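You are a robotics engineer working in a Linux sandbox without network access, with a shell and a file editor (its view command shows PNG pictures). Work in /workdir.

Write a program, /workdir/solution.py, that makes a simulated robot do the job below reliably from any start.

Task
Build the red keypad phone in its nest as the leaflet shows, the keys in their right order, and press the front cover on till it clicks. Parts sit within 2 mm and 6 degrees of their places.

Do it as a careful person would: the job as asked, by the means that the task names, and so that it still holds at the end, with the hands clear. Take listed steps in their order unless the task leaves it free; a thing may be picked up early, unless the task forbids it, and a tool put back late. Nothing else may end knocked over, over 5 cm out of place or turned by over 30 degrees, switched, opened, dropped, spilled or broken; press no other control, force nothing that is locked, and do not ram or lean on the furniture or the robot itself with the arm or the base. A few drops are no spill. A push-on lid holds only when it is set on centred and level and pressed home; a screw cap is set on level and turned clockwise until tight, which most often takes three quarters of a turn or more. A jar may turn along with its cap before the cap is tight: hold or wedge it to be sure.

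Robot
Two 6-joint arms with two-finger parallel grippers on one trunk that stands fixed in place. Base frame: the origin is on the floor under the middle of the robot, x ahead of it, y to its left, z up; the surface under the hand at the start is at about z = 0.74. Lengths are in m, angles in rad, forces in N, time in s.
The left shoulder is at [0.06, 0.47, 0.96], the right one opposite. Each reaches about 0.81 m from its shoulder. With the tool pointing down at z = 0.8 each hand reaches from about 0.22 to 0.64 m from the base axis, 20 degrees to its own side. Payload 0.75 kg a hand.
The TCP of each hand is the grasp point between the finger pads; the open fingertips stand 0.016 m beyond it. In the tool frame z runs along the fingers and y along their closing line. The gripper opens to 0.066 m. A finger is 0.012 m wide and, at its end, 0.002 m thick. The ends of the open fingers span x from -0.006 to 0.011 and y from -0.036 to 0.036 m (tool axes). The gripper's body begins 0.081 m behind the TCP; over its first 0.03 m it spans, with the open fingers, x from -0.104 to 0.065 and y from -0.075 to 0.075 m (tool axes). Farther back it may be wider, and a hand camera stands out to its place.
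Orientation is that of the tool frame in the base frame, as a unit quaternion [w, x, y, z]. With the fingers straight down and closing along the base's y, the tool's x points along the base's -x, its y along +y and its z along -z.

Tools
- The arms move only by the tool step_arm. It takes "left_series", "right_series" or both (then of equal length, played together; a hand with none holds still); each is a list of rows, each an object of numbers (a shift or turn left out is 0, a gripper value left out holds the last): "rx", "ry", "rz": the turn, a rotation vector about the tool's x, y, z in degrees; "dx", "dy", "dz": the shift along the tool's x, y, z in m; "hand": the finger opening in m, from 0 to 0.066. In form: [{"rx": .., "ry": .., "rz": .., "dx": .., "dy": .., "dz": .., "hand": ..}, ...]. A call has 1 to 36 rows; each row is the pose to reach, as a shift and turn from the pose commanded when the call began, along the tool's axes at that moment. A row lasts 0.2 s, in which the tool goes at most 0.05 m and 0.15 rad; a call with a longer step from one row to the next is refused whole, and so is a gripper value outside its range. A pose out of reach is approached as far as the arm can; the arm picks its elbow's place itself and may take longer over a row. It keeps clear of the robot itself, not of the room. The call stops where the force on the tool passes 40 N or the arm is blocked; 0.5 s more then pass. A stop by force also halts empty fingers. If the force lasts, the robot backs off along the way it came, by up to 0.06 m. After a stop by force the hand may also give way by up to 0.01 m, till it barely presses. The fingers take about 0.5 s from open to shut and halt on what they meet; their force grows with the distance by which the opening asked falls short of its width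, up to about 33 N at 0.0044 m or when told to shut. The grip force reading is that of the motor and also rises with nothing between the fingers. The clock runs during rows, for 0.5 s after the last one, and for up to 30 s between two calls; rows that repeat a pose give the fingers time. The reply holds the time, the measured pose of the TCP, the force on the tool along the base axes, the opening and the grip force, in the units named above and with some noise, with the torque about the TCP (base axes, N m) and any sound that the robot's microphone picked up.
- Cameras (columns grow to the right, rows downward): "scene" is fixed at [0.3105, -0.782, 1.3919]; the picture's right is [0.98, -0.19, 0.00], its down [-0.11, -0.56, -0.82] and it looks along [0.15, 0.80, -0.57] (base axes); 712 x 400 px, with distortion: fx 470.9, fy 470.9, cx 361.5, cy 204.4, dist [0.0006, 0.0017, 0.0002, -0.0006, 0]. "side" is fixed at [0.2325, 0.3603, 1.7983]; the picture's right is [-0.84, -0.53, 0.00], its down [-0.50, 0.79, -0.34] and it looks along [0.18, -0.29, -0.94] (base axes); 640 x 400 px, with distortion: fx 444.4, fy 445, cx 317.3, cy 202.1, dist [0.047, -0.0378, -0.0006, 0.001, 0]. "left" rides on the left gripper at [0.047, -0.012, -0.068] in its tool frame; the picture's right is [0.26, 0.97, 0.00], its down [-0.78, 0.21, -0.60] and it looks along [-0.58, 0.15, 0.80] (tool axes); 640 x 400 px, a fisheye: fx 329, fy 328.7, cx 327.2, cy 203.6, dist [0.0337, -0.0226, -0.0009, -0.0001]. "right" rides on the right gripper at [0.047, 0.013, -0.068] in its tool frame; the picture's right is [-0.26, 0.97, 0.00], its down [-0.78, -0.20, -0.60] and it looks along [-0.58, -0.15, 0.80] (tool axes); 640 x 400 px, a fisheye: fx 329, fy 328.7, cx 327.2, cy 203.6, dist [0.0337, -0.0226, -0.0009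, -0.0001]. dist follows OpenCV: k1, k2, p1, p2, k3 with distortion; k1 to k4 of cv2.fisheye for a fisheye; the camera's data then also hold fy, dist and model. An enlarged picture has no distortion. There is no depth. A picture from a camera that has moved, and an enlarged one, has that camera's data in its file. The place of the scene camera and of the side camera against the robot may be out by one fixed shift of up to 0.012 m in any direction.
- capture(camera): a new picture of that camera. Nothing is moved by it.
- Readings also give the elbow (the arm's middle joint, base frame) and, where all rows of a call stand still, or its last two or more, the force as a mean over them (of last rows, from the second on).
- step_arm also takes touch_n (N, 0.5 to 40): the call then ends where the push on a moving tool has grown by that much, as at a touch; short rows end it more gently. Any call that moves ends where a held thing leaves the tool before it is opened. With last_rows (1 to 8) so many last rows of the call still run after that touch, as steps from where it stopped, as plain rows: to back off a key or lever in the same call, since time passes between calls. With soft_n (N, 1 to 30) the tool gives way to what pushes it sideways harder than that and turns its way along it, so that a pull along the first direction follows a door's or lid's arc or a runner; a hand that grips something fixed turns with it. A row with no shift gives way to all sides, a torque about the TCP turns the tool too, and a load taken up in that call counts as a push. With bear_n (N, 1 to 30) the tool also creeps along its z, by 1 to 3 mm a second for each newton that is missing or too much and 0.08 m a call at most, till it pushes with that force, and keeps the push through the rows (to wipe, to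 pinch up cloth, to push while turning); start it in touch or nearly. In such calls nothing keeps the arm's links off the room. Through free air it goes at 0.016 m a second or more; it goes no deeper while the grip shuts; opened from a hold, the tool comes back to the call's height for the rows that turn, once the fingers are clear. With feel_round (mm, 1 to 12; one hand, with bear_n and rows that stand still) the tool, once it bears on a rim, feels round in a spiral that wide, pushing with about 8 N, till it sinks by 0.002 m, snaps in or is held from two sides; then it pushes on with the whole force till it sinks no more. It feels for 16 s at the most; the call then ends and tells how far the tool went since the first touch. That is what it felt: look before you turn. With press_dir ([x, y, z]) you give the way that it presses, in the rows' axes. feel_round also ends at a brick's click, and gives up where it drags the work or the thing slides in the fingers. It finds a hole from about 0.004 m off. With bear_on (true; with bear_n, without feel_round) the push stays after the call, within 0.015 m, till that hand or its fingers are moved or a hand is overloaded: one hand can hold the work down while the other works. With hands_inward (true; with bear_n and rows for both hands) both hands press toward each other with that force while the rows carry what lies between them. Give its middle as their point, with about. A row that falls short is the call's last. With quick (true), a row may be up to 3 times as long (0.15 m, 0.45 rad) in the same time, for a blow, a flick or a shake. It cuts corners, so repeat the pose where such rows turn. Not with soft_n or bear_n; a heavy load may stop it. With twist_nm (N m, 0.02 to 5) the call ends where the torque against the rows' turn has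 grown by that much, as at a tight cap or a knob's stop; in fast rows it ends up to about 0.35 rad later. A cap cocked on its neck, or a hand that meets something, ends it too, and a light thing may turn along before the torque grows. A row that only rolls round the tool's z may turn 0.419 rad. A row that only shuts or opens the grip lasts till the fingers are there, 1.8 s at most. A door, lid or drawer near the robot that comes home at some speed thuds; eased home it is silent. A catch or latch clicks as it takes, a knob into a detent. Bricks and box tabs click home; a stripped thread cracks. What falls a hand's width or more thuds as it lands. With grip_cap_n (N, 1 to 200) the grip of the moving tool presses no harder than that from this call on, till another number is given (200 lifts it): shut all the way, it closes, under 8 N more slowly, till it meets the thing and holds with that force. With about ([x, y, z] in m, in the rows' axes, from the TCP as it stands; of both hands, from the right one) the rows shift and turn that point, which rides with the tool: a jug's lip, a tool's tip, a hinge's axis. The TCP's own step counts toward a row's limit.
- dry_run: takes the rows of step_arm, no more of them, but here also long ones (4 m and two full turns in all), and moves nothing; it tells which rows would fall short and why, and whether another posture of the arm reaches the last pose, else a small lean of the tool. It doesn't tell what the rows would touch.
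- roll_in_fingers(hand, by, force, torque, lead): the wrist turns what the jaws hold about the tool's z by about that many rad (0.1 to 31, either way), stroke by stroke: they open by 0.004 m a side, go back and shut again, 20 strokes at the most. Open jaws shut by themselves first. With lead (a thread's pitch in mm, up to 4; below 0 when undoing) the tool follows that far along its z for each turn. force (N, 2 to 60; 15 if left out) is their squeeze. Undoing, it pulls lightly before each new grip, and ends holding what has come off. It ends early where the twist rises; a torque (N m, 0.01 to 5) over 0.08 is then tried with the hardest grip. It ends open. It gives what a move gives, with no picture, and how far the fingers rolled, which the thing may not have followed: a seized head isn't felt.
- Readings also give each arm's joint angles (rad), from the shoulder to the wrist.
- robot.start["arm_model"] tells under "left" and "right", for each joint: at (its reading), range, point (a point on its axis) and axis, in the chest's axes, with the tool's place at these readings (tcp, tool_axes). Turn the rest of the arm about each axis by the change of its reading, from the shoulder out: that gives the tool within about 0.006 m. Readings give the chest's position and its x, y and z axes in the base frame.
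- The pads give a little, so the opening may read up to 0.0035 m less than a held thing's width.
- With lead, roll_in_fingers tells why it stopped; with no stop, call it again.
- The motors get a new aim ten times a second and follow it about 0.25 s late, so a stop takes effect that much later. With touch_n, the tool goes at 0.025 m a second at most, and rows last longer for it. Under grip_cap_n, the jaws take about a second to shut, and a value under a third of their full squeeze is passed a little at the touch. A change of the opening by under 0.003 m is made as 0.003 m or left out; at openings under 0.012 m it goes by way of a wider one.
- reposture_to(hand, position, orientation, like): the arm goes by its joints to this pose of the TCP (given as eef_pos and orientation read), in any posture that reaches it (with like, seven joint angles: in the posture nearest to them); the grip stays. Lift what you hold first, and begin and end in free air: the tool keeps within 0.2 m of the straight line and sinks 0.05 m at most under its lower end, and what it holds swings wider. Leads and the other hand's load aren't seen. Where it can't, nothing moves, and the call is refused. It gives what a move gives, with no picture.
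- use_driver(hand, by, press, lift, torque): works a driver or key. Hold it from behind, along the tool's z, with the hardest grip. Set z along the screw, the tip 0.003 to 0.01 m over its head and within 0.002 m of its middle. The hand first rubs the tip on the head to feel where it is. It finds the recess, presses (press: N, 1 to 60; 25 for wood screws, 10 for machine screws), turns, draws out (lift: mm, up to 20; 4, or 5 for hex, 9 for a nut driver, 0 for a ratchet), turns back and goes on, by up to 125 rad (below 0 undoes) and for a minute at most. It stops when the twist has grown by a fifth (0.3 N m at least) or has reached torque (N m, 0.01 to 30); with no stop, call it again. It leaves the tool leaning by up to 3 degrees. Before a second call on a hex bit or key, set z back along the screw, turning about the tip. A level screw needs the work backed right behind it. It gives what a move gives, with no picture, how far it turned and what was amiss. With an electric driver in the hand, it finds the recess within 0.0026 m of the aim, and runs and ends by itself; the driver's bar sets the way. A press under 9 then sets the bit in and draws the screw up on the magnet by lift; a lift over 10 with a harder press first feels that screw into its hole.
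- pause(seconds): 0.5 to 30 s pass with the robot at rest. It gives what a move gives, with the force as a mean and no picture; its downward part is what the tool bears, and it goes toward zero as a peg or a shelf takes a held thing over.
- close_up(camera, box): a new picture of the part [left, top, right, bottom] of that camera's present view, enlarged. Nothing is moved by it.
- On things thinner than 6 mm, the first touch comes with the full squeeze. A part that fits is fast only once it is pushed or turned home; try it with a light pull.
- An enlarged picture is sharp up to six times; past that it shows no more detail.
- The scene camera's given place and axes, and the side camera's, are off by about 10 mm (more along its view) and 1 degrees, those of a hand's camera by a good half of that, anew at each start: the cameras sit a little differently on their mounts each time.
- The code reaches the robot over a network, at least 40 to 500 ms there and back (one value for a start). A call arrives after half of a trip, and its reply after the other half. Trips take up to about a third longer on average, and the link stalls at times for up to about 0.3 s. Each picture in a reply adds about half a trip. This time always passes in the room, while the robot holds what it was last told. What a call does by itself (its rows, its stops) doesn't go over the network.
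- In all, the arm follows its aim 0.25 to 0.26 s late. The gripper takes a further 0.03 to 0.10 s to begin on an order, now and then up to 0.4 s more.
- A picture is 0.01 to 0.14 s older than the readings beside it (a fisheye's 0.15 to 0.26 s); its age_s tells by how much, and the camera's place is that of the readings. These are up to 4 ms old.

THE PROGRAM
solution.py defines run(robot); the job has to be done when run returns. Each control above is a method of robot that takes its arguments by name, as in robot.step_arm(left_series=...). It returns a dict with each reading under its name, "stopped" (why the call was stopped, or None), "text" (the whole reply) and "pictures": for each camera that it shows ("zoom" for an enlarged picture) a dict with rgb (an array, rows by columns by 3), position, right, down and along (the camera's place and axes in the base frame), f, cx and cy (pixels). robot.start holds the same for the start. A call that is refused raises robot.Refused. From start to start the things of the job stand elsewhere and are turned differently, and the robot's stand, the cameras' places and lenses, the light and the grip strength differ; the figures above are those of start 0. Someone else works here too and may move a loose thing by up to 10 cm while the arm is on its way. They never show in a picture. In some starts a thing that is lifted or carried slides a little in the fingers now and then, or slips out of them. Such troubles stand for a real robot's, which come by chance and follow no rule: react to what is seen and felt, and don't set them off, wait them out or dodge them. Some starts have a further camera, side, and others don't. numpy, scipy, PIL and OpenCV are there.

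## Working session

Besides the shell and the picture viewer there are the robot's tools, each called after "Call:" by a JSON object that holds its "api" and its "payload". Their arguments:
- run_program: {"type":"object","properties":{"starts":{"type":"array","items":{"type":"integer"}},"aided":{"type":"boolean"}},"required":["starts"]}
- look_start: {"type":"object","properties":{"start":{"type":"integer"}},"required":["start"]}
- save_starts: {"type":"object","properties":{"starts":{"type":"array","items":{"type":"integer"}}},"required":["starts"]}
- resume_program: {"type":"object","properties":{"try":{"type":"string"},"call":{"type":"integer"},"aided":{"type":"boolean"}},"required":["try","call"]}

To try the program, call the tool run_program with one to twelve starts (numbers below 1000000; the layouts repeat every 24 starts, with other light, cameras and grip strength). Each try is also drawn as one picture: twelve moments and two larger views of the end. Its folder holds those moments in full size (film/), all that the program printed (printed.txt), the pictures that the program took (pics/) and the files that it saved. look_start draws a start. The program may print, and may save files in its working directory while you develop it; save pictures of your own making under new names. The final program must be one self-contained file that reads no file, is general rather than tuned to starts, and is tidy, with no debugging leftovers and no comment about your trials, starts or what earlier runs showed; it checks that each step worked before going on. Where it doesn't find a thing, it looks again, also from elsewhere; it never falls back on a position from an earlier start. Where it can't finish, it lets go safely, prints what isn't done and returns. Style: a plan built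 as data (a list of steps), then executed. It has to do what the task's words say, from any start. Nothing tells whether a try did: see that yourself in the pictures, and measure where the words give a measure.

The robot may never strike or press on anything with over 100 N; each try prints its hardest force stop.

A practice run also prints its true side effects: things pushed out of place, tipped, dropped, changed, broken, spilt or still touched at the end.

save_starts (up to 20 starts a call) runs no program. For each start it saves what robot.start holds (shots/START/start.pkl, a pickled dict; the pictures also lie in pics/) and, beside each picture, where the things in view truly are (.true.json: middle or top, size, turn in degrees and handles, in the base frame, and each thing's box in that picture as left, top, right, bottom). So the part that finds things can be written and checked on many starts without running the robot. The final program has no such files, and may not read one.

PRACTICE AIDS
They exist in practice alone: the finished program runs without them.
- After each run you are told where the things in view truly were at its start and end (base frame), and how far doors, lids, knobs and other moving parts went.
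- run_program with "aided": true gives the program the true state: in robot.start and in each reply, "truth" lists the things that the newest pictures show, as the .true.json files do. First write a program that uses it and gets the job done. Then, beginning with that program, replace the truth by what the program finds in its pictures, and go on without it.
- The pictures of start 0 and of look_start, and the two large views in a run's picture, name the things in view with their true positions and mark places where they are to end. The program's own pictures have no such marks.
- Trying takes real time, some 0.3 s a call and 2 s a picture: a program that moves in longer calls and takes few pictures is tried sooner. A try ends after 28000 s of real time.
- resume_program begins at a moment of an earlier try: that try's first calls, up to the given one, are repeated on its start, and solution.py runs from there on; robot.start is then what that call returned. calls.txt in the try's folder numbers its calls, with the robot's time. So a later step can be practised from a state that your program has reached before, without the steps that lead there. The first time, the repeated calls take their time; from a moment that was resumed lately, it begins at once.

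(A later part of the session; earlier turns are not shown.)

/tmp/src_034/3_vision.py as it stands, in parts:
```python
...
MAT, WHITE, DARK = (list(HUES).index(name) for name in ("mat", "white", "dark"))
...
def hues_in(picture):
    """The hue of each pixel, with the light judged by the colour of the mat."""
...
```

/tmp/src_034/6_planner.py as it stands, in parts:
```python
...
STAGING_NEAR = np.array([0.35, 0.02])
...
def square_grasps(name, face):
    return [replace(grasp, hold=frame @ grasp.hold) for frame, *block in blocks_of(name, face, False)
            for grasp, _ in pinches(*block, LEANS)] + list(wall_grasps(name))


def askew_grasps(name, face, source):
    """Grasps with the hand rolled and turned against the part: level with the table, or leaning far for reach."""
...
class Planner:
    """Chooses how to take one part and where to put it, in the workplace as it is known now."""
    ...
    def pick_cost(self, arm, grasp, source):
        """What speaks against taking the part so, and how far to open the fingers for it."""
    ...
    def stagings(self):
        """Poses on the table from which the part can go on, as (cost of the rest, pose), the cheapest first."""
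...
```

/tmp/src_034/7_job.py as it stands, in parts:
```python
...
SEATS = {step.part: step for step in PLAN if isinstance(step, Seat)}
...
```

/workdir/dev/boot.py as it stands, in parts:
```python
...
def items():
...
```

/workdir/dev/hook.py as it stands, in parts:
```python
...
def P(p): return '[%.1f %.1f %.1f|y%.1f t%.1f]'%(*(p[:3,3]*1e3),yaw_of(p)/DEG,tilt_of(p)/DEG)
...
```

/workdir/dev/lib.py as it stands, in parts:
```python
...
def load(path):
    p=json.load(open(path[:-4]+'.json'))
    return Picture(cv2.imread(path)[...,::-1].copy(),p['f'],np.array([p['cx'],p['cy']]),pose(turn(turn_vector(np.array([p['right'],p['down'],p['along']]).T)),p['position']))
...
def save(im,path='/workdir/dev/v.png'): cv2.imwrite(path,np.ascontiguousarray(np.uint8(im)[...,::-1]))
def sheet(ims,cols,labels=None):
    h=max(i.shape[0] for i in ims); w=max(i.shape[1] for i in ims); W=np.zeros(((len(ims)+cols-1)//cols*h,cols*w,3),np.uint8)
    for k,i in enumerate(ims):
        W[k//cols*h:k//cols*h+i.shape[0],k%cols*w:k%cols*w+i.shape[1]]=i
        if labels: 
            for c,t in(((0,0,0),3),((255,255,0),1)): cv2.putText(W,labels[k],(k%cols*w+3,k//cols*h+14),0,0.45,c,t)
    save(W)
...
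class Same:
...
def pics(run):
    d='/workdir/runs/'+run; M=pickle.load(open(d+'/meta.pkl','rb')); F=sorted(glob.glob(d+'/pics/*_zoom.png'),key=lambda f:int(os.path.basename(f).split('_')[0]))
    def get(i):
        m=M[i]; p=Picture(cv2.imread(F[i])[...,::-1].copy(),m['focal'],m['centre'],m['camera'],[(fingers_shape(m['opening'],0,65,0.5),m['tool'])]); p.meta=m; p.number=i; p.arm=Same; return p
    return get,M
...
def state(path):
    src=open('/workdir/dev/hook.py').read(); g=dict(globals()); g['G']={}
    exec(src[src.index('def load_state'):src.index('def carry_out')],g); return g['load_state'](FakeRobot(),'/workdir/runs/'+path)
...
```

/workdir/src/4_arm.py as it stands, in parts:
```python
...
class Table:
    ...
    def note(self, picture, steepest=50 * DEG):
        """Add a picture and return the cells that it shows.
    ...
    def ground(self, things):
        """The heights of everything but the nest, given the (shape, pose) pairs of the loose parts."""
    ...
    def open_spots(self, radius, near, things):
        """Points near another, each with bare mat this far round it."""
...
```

```bash
cd /workdir/dev; export OMP_NUM_THREADS=1 OPENBLAS_NUM_THREADS=1; grep -h -A2 "inspect front cover" ../runs/*_start2/log.txt | grep -E "plan|inspect" | cut -c1-170 | head -12; python p4.py "034_start2:front cover" "034_start17:display"; sed -n '/===== 6/,$p' ../runs/034_start17/log.txt | cut -c1-190 | head -30
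```

```text
 372  652.4  inspect front cover True pic 87 [632.3 -295.3 738.4|y166.5 t1.3] 0.59  cpu 2.1 T[632 -300 740|y166 t0]
 372  652.4  plan r>top c10.1 w56 o66 lean25 tip[-0.   0.   4.1] tool tilt 25 [290.0 -150.0 741.1|y180.0 t0.0] cpu 0.9
 398  697.5  inspect front cover True pic 91 [290.5 -149.3 740.1|y-179.9 t0.6] 0.66  cpu 1.3 T[292 -151 740|y179 t0]
 398  697.5  plan l>seat c2.4 w56 o66 lean35 tip[0.  0.  4.9] tool tilt 35 [531.3 31.7 756.6|y-89.2 t0.0] cpu 0.3
 442  764.9  inspect front cover False pic 98 [531.0 31.9 760.6|y-89.4 t0.4] 0.62 off (-0.25 -0.26 4.06|0.3 0.2 -0.2) ps 0.64 0.00 cpu 2.1 T[535 28 757|y-90 t0]
 457  783.6  inspect front cover False pic 103 [531.7 32.9 755.8|y-89.2 t1.5] 0.59 off (-1.22 0.48 -0.79|-0.1 -1.6 -0.1) ps 0.63 0.07 cpu 2.0 T[535 28 757|y-90 t0]
 723 1214.8  inspect front cover False pic 184 [531.3 31.7 756.6|y-89.2 t0.0] 0.00 off (0.00 0.00 0.00|0.0 0.0 0.0) ps 0.84 0.00 cpu 2.1 T[535 28 756|y-90 t0]
 738 1233.2  inspect front cover False pic 189 [532.5 32.9 754.4|y-89.3 t1.2] 0.56 off (-1.27 1.29 -2.14|0.8 -1.0 -0.1) ps 0.69 0.12 cpu 2.0 T[535 28 756|y-90 t0]
1074 1764.5  inspect front cover True pic 200 [632.1 -295.4 738.7|y166.6 t0.7] 0.64  cpu 3.4 T[632 -300 740|y166 t0]
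034_start2
  front cover t 1 FAIL no hand can take the front cover where it lies 12s
034_start17
  display    t 0 r~>top t15 c29 w33 o59 l39 tip[-2  2  0] 2s
 897 1660.1 ===== 6 display (resume at call 897)
 905 1676.3  inspect display True pic 227 [643.6 -34.5 752.2|y-95.6 t0.2] 0.76  cpu 1.3 T[641 -40 751|y-96 t0]
 905 1676.3  plan r~>top c28.9 w33 o59 lean39 tip[-2.   1.7 -0. ] tool tilt 35 [389.6 39.8 745.1|y-60.0 t15.0] cpu 2.0
 905 1676.3  > pick
 908 1682.3   see pic 228 [643.6 -34.5 751.8|y-95.5 t0.1] 0.96 d (0.06 -0.01 -0.31|0.0 -0.1 0.1) T[641 -40 751|y-96 t0]
 912 1686.5   settle n 3 miss [ 0.2 -0.6 -1.2 -0.1 -0.1 -0.2]
 914 1689.4   land short 0.9 miss [ 0.6  0.6 -0.9 -0.2 -0.5  0.3] q [68.  43.2]
 915 1695.2   grip 0.0 -> 36.0 F 12.1
 918 1698.2   TROUBLE in measure_hold Lost the display is not in the fingers pic 229
 918 1698.2  > recover
 919 1699.4   grip 0.0 -> 0.0 F 25.8
 920 1701.1   grip 41.3 -> 41.1 F 0.0
 928 1710.5  inspect display True pic 231 [665.1 -32.8 746.6|y-91.2 t18.2] 0.56  cpu 1.6 T[662 -39 740|y-92 t20]
 928 1710.5   TROUBLE in best_move Trouble no hand can take the display where it lies pic 231
 932 1721.1 END cpu 401
```

```bash
cd /workdir; sed -n '/^def cover_shape/,/^def capped/p;/^def display_shape/,/^def /p' src/2_models.py | head -80
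```

```text
def cover_shape():
    outline, inside = rect(56, 124.1, radius=6), rect(52.8, 120.8, radius=4.4)
    keys, lens, window = span(-21.8, 21.8, -52, 3.8), span(-22, 22, 11, 45), span(-20.2, 20.2, 15.1, 43)
    return Shape((56, 124, 8), [
        Slab("red", 0, 7.6, outline, (inside,), trust=0.35),
        Slab("dark", 0, 7.6, inside, (inside * 0.99,), trust=0),
        Slab("red", 7.6, 8, outline, (keys, window), rect(55.4, 123.5, radius=5.7), trust=0.35),
        print_on("red", 8, span(-24, 24, -54.5, 5.5), holes=(keys,)),
        print_on("dark", 8, span(-24.3, 24.2, 6.7, 46.5), holes=(lens,)),
        print_on("dark", 8, lens, holes=(window,), trust=0.3),
        *(print_on("dark", 8, rect(11.3, 0.9, 0, 52.3 + a * 1.8)) for a in (-1, 0, 1))])


def battery_shape():
    return Shape((34, 50, 5.5), [
        Slab("dark", 0, 5.5, rect(34, 50, radius=1.6)),
        print_on("white", 5.5, span(-16.4, 16.4, -24.45, 18)),
        print_on("blue", 5.5, span(-16.4, 16.4, -10.1, -2.6)),
        print_on("grey", 5.5, span(-10.3, 10.5, -20.5, -13.6), shade=0.8, trust=0),
        *(print_on("yellow", 5.5, rect(4.2, 4.6, a * 6.1, 21.8)) for a in (-1, 0, 1))])


def board_shape():
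    top = BOARD_TOP
    return Shape((50, 118, top), [
        Slab("green", 0, top, rect(50.5, 118.9, radius=3.8), tuple(disc(2.9, x, y, 10) for x, y in PINS)),
        print_on("white", top, span(-23.45, 23.45, -52.1, 4.1)),
        print_on("yellow", top, span(-8, 8, 9, 12.5)),
        *(print_on("grey", top, disc(5.5, a * 14, -2 - b * 11)) for a in (-1, 0, 1) for b in range(5)),
        *guides("white", top, 3.2, 0, 27, 42.7, 34.7, 6, 0.7),
        *guides("white", top, 3.2, 0, 52.4, 14.7, 6.7, 2.5, 0.7)])


def display_shape():
def display_shape():
    return Shape((42, 34, 3.5), [
    return Shape((42, 34, 3.5), [
        Slab("white", 0, 3.5, rect(41.75, 33.75, radius=0.6)),
        Slab("white", 0, 3.5, rect(41.75, 33.75, radius=0.6)),
        print_on("navy", 3.5, span(-19.35, 19.35, -10.85, 15.4)),
        print_on("navy", 3.5, span(-19.35, 19.35, -10.85, 15.4)),
        print_on("yellow", 3.5, span(-8.45, 8.45, -16.45, -12.3))])
        print_on("yellow", 3.5, span(-8.45, 8.45, -16.45, -12.3))])




def frame_shape():
def frame_shape():
    return Shape((49, 64, 2.4), [
        Slab("dark", 0, 2.4, span(-24.65, 24.65, -32, -24.15), (disc(3.2, 21, -29, 12), disc(3.2, -21, -29, 12)), shade=1.3),
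        *(Slab("dark", 0, 2.4, span(a * 20.85, a * 24.65, -24.15, 32), (), span(a * 22, a * 24.65, -24.15, 32), 1.2)
          for a in (1, -1)),
        *(Slab("dark", 0, 2.4, rect(41.8, 1.05, 0, -13.57 + 11.02 * k)) for k in range(4)),
        Slab("dark", 0, 2.4, span(-20.9, 20.9, 29.95, 32))])


SIX = (1.3, 1.5, 0.85, 2.2, 0.1, 2.4, -0.95, 1.9, -1.45, 0.5, -1.45, -0.9, -1, -2.1, 0, -2.48,
       1, -2.1, 1.4, -1, 1.05, -0.1, 0.1, 0.28, -1, -0.2)
HANDSET = (1.55, [(-3.7, -1.65, -2.65, 0.75), (-2.9, 0.88, 2.9, 0.88), (2.65, 0.75, 3.7, -1.65)])
GLYPHS = {  # the pen's width and its strokes
    "1": (1.0, [(0.1, 2.8, 0.1, -2.5), (-1.85, -2.45, 2, -2.45), (-1.85, 1.45, -0.1, 2.45)]),
    "2": (1.0, [(-1.45, 1.15, -1.05, 2.05, 0, 2.35, 1, 2.05, 1.3, 1.2, 0.85, 0.25, -0.9, -1.25, -1.55, -2.3),
                (-2.05, -2.42, 1.92, -2.42)]),
    "3": (1.0, [(-1.45, 1.25, -1, 2.1, 0, 2.35, 1, 2.05, 1.25, 1.2, 0.8, 0.3, -0.65, 0),
                (0, 0, 1.05, -0.45, 1.42, -1.3, 1.05, -2.15, 0, -2.47, -1.05, -2.15, -1.5, -1.3)]),
    "4": (0.95, [(0.87, 2.8, 0.87, -2.85), (-2.25, -1.28, 2.15, -1.28), (-1.8, -1.1, 0.6, 2.6)]),
    "5": (1.0, [(1.7, 2.38, -1.35, 2.38), (-1.2, 2.8, -1.4, -0.35),
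                (-1.1, -0.1, 0.2, 0.42, 1.15, 0, 1.48, -1, 1.05, -2.05, 0, -2.43, -1, -2.15, -1.5, -1.45)]),
    "6": (1.0, [SIX]),
    "7": (1.05, [(-2, 2.3, 1.88, 2.3), (1.45, 2.1, 0.3, 0.3, -0.4, -1.4, -0.6, -2.85)]),
    "8": (1.0, [oval(0, 1.28, 1.3, 1.12), oval(0, -1.2, 1.47, 1.25)]),
    "9": (1.0, [-np.array(SIX) - 0.04]),
    "0": (1.0, [oval(-0.07, 0, 1.45, 2.45)]),
    "*": (0.7, [(-0.07, -0.75, -0.07 + 1.55 * np.sin(k * 72 * DEG), -0.75 + 1.55 * np.cos(k * 72 * DEG))
                for k in range(5)]),
    "#": (0.58, [(-1.55, -2.85, -0.35, 2.75), (0.35, -2.85, 1.55, 2.75),
                 (-1.95, 0.88, 2.15, 0.88), (-2.15, -1.08, 1.98, -1.08)]),
    "call": HANDSET,
    "OK": (0.8, [oval(-2.05, 0, 1.65, 1.73), (0.93, 2, 0.93, -2.08), (1.2, -0.5, 3.7, 2), (2.1, 0.1, 3.8, -2.08)]),
```

```bash
cd /workdir/dev; export OMP_NUM_THREADS=1 OPENBLAS_NUM_THREADS=1; cat > j2.py <<'E'
exec(open('p4.py').read().split('for a in sys.argv')[0])
run='034_start2'; name='front cover'
S=pickle.load(open('../runs/%s/seen.pkl'%run,'rb')); w=state(run+'/state_13.pkl'); src=[q for j,n,q in S if n==name][0]
pl=Planner(w,SEATS[name]); print(w.table.height,P(src),[ (n,P(v[0].pose)) for n,v in w.loose.items() if v])
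print(w.table.open_spots(pl.shape.radius+0.025,STAGING_NEAR,pl.others)); print([(round(c,1),P(t)) for c,t in pl.stagings[:3]], len(pl.seatings))
a=w.arms['right']; print(sum(pl.pick_cost(a,g,src)[0]<np.inf for g in square_grasps(name,'top')),sum(pl.pick_cost(a,g,src)[0]<np.inf for g in askew_grasps(name,'top',src)))
g=w.table.ground(pl.others).heights
im=np.uint8(np.clip(g/0.02,0,1)*255)[::-1,::-1]; im=np.dstack([im,im,np.uint8(w.table.leaflet[::-1,::-1]>0)*255])[100:,150:-150]; save(cv2.resize(im,None,fx=0.7,fy=0.7))
E
python j2.py
```

```text
0.7410092702079443 [632.1 -295.4 738.7|y166.6 t0.7] [('front cover', '[631.9 -295.2 738.7|y166.4 t0.7]')]
[array([ 0.34, -0.25,  0.74]), array([ 0.28, -0.25,  0.74]), array([ 0.38, -0.28,  0.74])]
[(np.float64(inf), '[340.0 -250.0 741.0|y0.0 t0.0]'), (np.float64(inf), '[340.0 -249.7 746.0|y0.0 t4.6]'), (np.float64(inf), '[340.0 -249.4 751.0|y0.0 t9.2]')] 796
790 9251
```

View /workdir/dev/v.png

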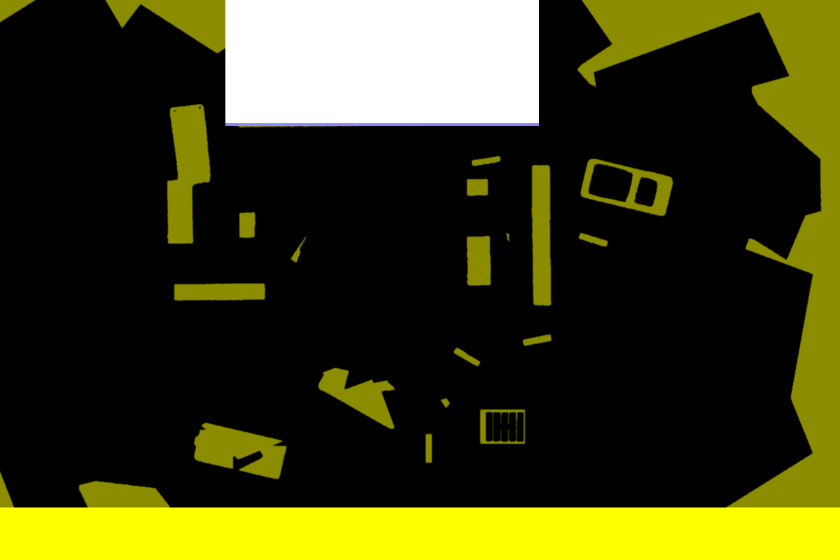

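```bash
cd /workdir/dev; export OMP_NUM_THREADS=1 OPENBLAS_NUM_THREADS=1; cat > j3.py <<'E'
from lib import *
run='034_start2'; get,M=pics(run)
box=(slice(230,300),slice(750,860))
for k in range(14):
    w=state(run+'/state_%d.pkl'%k); print(k,(~w.table.bare[box]).sum(),end='; ')
print()
w=state(run+'/state_0.pkl'); t=w.table
ims=[]
for i,m in enumerate(M):
    if m['by']=='look' and i>30:
        b=(~t.bare[box]).sum(); p=get(i); t.note(p); a=(~t.bare[box]).sum()
        if a>b+800: print(i,b,a); ims+=[cv2.resize(p.rgb,(300,300)),cv2.resize(np.dstack([np.uint8(hues_in(p)==MAT)*255]*3),(300,300))]
sheet(ims[:8],4)
E
python j3.py
```

```text
0 0; 1 2955; 2 2236; 3 2236; 4 2236; 5 2236; 6 2236; 7 1666; 8 1666; 9 1863; 10 1699; 11 1699; 12 1699; 13 1532; 
55 0 3475
```

View /workdir/dev/v.png

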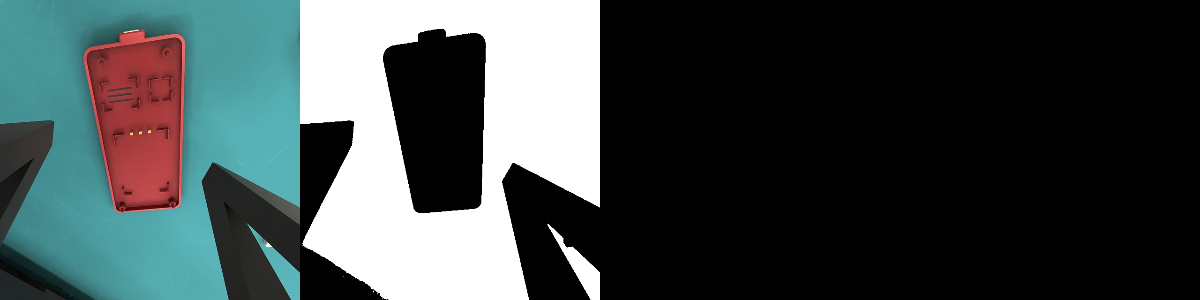

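```bash
cd /workdir/dev; sed -n '/===== 2/,$p' ../runs/034_start16/log.txt | grep -E "inspect|TROUBLE|STRUCK|SEATED|plan|phone pic|see pic" | cut -c1-185 | head -32; echo; sed -n '/===== 12/,$p' ../runs/034_start11/log.txt | grep -E "inspect|TROUBLE|STRUCK|SEATED|plan|look_r|survey|FORCED" | cut -c1-150 | head -24; echo;  sed -n '/===== 1 /,$p' ../runs/034_start20/log.txt | grep -E "inspect|TROUBLE|STRUCK|SEATED|plan|look_r|survey|FORCED" | cut -c1-150 | head -16
```

```text
 229  394.1  inspect speaker True pic 62 [482.9 237.4 750.3|y-89.3 t0.4] 0.90  cpu 1.3 T[490 232 751|y-90 t0]
 229  394.1  plan l>seat c4.9 w20 o30 lean40 tip[0.  1.6 4.5] tool tilt 40 [564.3 43.1 751.4|y-89.2 t0.0] cpu 0.4
 232  401.5   see pic 63 [483.5 237.0 750.8|y-89.4 t0.5] 0.88 d (0.48 0.58 0.47|0.2 0.1 -0.1) T[490 232 751|y-90 t0]
 240  410.7   see pic 64 [482.5 238.5 777.8|y-89.0 t0.6] 0.96 d (0.11 0.14 -0.01|-0.0 -0.0 0.3) T[489 234 778|y-90 t0]
 244  416.8   phone pic 65 (-0.45 -0.39 0.21|0.1 -0.1 0.0) 0.81 0.81 part off (5.52 1.39 11.82|0.0 -0.3 0.0) h0.79  T[570 33 763|y-90 t1]
 248  420.2   phone pic 66 (-0.23 -0.47 0.18|0.1 -0.2 -0.1) 0.77 0.78 part off (3.75 1.04 5.21|-0.1 -0.3 0.1) h0.75  T[570 34 757|y-90 t1]
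 266  442.7  inspect speaker True pic 68 [564.8 39.2 752.9|y-88.4 t7.4] 0.65 off (3.84 0.44 1.52|-0.4 -7.4 0.8) ps 0.71 0.71 cpu 1.3 T[569 35 751|y-90 t8]
 266  442.7  plan l>seat c5.0 w20 o30 lean40 tip[0.  1.6 4.5] tool tilt 40 [564.3 43.1 751.4|y-89.2 t0.0] cpu 0.4
 270  453.5   see pic 69 [564.6 39.7 753.0|y-88.5 t7.5] 0.78 d (-0.45 -0.19 0.11|-0.1 -0.1 -0.1) T[569 35 751|y-90 t8]
 292  478.0   see pic 70 [564.3 40.1 781.3|y-87.5 t7.5] 0.84 d (0.04 0.09 -0.22|0.1 -0.1 0.7) T[569 35 779|y-88 t9]
 296  481.9   phone pic 71 (-0.34 -0.20 0.42|-0.0 -0.1 -0.0) 0.44 0.24 part off (1.95 0.71 11.47|0.2 -0.1 -0.1) h0.77  T[570 36 763|y-90 t2]
 299  484.6   phone pic 72 (-0.17 -0.41 0.08|-0.0 -0.1 0.1) 0.43 0.10 part off (-0.24 -0.42 3.66|-0.2 -0.1 -0.1) h0.73  T[569 38 755|y-90 t2]
 315  505.8  STRUCK OFF {'motor'}
 315  505.8  inspect speaker True pic 74 [564.1 42.9 753.4|y-83.0 t2.3] 0.71 off (0.16 -0.20 2.02|-0.7 2.2 6.2) ps 0.27 0.08 cpu 1.5 T[569 38 753|y-83 t3]
 321  514.6  inspect motor True pic 76 [565.6 15.2 754.4|y-89.3 t1.8] 0.87 off (2.88 0.93 2.97|-0.7 -1.6 -0.1) ps 0.26 0.25 cpu 0.9 T[570 10 754|y-99 t5]
 321  514.6  plan l>seat c3.9 w10 o20 lean35 tip[0.7 1.3 4.2] tool tilt 35 [564.7 18.1 751.4|y-89.2 t0.0] cpu 2.3
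 325  527.6   see pic 77 [565.6 15.5 754.2|y-89.2 t2.2] 0.96 d (-0.35 -0.02 -0.17|0.2 -0.6 0.1) T[570 10 754|y-99 t5]
 331  535.1   TROUBLE in pick Stopped the left arm stopped: stopped in row 4 (left hand): the held thing left the tool; the commanded pose is now the measured one pic 77
 342  551.9  inspect motor True pic 79 [565.5 11.8 754.5|y-88.8 t16.9] 0.81 off (6.32 0.77 3.11|-2.1 -16.8 0.1) ps 0.26 0.07 cpu 2.5 T[570 8 755|y-97 t5]
 342  551.9  plan l>seat c7.5 w10 o20 lean30 tip[1.  0.6 3.8] tool tilt 30 [564.7 18.1 751.4|y-89.2 t0.0] cpu 2.4
 345  560.8   see pic 80 [565.2 11.4 754.4|y-88.7 t17.0] 0.88 d (0.33 -0.29 -0.19|-0.2 -0.1 0.1) T[570 8 755|y-97 t5]
 372  589.4   TROUBLE in measure_hold Lost the motor is not in the fingers pic 81
 383  601.9  inspect motor True pic 83 [565.8 10.6 755.7|y-89.0 t16.8] 0.82 off (7.45 1.05 4.25|-2.0 -16.7 -0.1) ps 0.27 0.08 cpu 2.3 T[571 7 755|y-64 t5]
 383  601.9  plan l>seat c7.7 w10 o20 lean40 tip[0.  1.6 4.5] tool tilt 40 [564.7 17.9 751.8|y-89.2 t4.6] cpu 2.1
 387  615.4   see pic 84 [566.3 11.3 755.1|y-88.6 t16.7] 0.82 d (-0.81 0.53 -0.32|-0.1 0.2 0.4) T[571 7 755|y-64 t5]
 413  643.1   TROUBLE in measure_hold Lost the motor is not in the fingers pic 85
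 424  660.2  inspect motor True pic 87 [566.4 12.3 754.1|y-88.7 t6.1] 0.87 off (5.76 1.61 2.70|1.0 -6.0 0.5) ps 0.26 0.08 cpu 2.2 T[571 7 755|y-62 t5]
 424  660.2  plan r>seat c6.4 w10 o20 lean45 tip[-1.1  0.6  4. ] tool tilt 41 [564.7 17.9 751.8|y-89.2 t4.6] cpu 2.1
 429  677.2   see pic 88 [566.4 11.7 753.9|y-89.0 t6.0] 0.92 d (0.58 0.05 -0.24|0.0 0.2 -0.3) T[571 7 755|y-62 t5]
 453  700.0   TROUBLE in pick Trouble the fingers have missed the motor pic 88
 464  718.5  inspect motor True pic 90 [565.9 17.4 756.0|y-89.4 t11.0] 0.88 off (0.70 1.25 4.64|-1.0 11.0 -0.1) ps 0.29 0.17 cpu 2.0 T[571 12 755|y-80 t11]
 464  718.5  plan r>seat c8.4 w10 o20 lean35 tip[-0.7  1.3  4.2] tool tilt 37 [564.7 18.3 751.8|y-89.2 t4.6] cpu 2.1

1016 1775.6  inspect row *0# True pic 192 [422.9 -66.2 738.6|y-84.3 t0.6] 0.71  cpu 2.0 T[426 -66 740|y-85 t0]
1016 1775.6  plan l>seat c5.5 w9 o19 lean30 tip[ 1.7 -0.   5.7] tool tilt 30 [485.9 77.3 756.8|y-89.8 t0.1] cpu 1.5
1033 1806.6   FORCED on the way 9/11 row *0# [481.5 81.0 805.9|y-89.6 t0.9]
1035 1809.5   TROUBLE in put_in_seat Stopped forced drop pic 194
1045 1823.6  inspect row *0# False pic 196 [479.4 82.7 739.0|y-90.1 t1.0] 0.71 off (-5.49 -6.47 -17.86|-0.6 0.7 -0.3) ps 0.50 0.35 cpu 20.8 T[489 78 7
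1054 1853.7  look_round row *0# 2
1062 1884.7  inspect row *0# False pic 201 [513.9 -26.2 738.8|y1.9 t165.7] 0.86  cpu 29.5 T[489 78 758|y-90 t180]
1068 1924.2  inspect row *0# False pic 203 [495.5 -36.9 746.9|y-83.6 t156.8] 0.64  cpu 26.7 T[489 78 758|y-90 t180]
1076 1970.3  inspect row *0# False pic 205 [479.4 82.7 739.0|y-90.1 t1.0] 0.71 off (-5.49 -6.47 -17.86|-0.6 0.7 -0.3) ps 0.52 0.49 cpu 4.8 T[489 78 75
1156 2095.5 survey pic 231 cpu 16 missing []
1167 2126.8  look_round row *0# 1
1175 2159.3  inspect row *0# False pic 236 [494.8 -37.8 745.8|y-80.1 t150.8] 0.64  cpu 22.1 T[489 78 758|y-90 t180]
1181 2193.5  inspect row *0# False pic 238 [540.6 -50.7 743.8|y175.4 t158.0] 0.71  cpu 33.8 T[489 78 758|y-90 t180]
1189 2238.9  inspect row *0# True pic 240 [641.8 391.0 737.6|y90.0 t176.3] 0.53  cpu 50.4 T[489 78 758|y-90 t180]
1189 2238.9  plan l>near side c37.9 w41 o51 lean-35 tip[0.  0.  3.3] tool tilt 40 [347.4 18.5 744.6|y-60.0 t105.0] cpu 6.0
1193 2281.1   TROUBLE in sight Lost the row *0# is not where it was pic 241
1201 2296.3  inspect row *0# False pic 243 [641.8 391.0 737.6|y90.0 t176.3] 0.53  cpu 55.6 T[489 78 758|y-90 t180]
1210 2336.1  look_round row *0# 1
1216 2359.2  inspect row *0# False pic 248 [638.3 389.6 751.2|y93.7 t162.8] 0.78  cpu 25.4 T[489 78 758|y-90 t180]
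1222 2393.5  inspect row *0# False pic 250 [641.8 391.0 737.6|y90.0 t176.3] 0.53  cpu 71.9 T[489 78 758|y-90 t180]
1302 2536.2 survey pic 276 cpu 18 missing []
1313 2568.3  look_round row *0# 1
1319 2593.7  inspect row *0# False pic 281 [579.6 279.6 749.5|y-174.4 t152.8] 0.80  cpu 26.4 T[489 78 758|y-90 t180]
1327 2636.5  inspect row *0# False pic 283 [538.8 -47.6 760.0|y0.2 t92.7] 0.80  cpu 27.4 T[489 78 758|y-90 t180]

 192  321.2  inspect motor True pic 53 [497.8 277.0 754.0|y-91.0 t1.2] 0.67  cpu 1.1 T[490 282 751|y-90 t0]
 192  321.2  plan l>seat c5.0 w10 o20 lean40 tip[1.4 0.8 4.5] tool tilt 40 [574.5 6.5 755.2|y-90.4 t0.4] cpu 2.1
 203  337.3   FORCED after lift motor [497.6 277.3 782.7|y-90.9 t1.1]
 205  340.2   TROUBLE in put_in_seat Stopped forced drop pic 55
 215  353.0  inspect motor True pic 57 [507.3 281.6 745.4|y-81.3 t86.5] 0.23  cpu 11.9 T[491 282 750|y-81 t92]
 215  353.0  plan l~>top c25.3 w5 o41 lean-36 tip[-1.   4.   1.6] tool tilt 42 [320.0 61.3 746.5|y0.0 t30.0] cpu 6.4
 218  377.7   TROUBLE in sight Lost the motor is not where it was pic 58
 226  388.9  inspect motor False pic 60 [507.3 281.6 745.4|y-81.3 t86.5] 0.23  cpu 13.9 T[491 282 750|y-81 t92]
 235  413.2  look_round motor 1
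 241  431.1  inspect motor False pic 65 [506.9 221.0 760.9|y-89.5 t91.5] 0.78  cpu 13.9 T[491 282 750|y-81 t92]
 247  455.0  inspect motor False pic 67 [507.3 281.6 745.4|y-81.3 t86.5] 0.23  cpu 14.7 T[491 282 750|y-81 t92]
 332  582.2 survey pic 94 cpu 54 missing []
 341  622.9  look_round motor 0
 349  644.7  inspect motor False pic 99 [556.9 -105.0 757.2|y-165.0 t93.8] 0.54  cpu 9.7 T[491 282 750|y-81 t92]
 434  765.3 survey pic 126 cpu 26 missing []
 445  803.8  look_round motor 0
```

```bash
cd /workdir/dev; cat mp.py; python mp.py 4 300 034_start11:195,196,204,205,239,240 034_start20:56,57,59,60,66,67 034_start16:71,73,74,76
```

```text
# mp.py cols size run:pic ... (pic negative = plain; suffix z = zoom on estimate)
from lib import *
cols,size=int(sys.argv[1]),int(sys.argv[2]); ims=[];lab=[]
for a in sys.argv[3:]:
    run,ks=a.split(':'); get,M=pics(run); S=pickle.load(open('/workdir/runs/%s/seen.pkl'%run,'rb'))
    for k in ks.split(','):
        i=abs(int(k.rstrip('z'))); p=get(i); sc=[(SHAPES.get(n,NEST),q) for j,n,q in S if j==i or (j==i+1 and M[i]['by']=='look' and M[i+1]['by']=='look')][-1:]
        if k[-1]=='z':
            c=p.pixels(carry(sc[0][1],sc[0][0].middle)); r=int(p.scale_at(sc[0][1][:3,3])*(sc[0][0].radius*1.1+0.006)); z=size/2/r
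            p=Picture(cv2.warpAffine(p.rgb,np.array([[z,0,size/2-z*c[0]],[0,z,size/2-z*c[1]]]),(size,size),flags=cv2.INTER_CUBIC),p.focal*z,(p.centre-c)*z+size/2,p.camera,p.hiding)
        if k[0]=='-': sc=[]
        if not sc: p.hiding=()
        ims.append(draw(p,sc,size)); lab.append('%s %d %s'%(run.split('start')[1],i,M[i]['by']))
sheet(ims,cols,lab)
```

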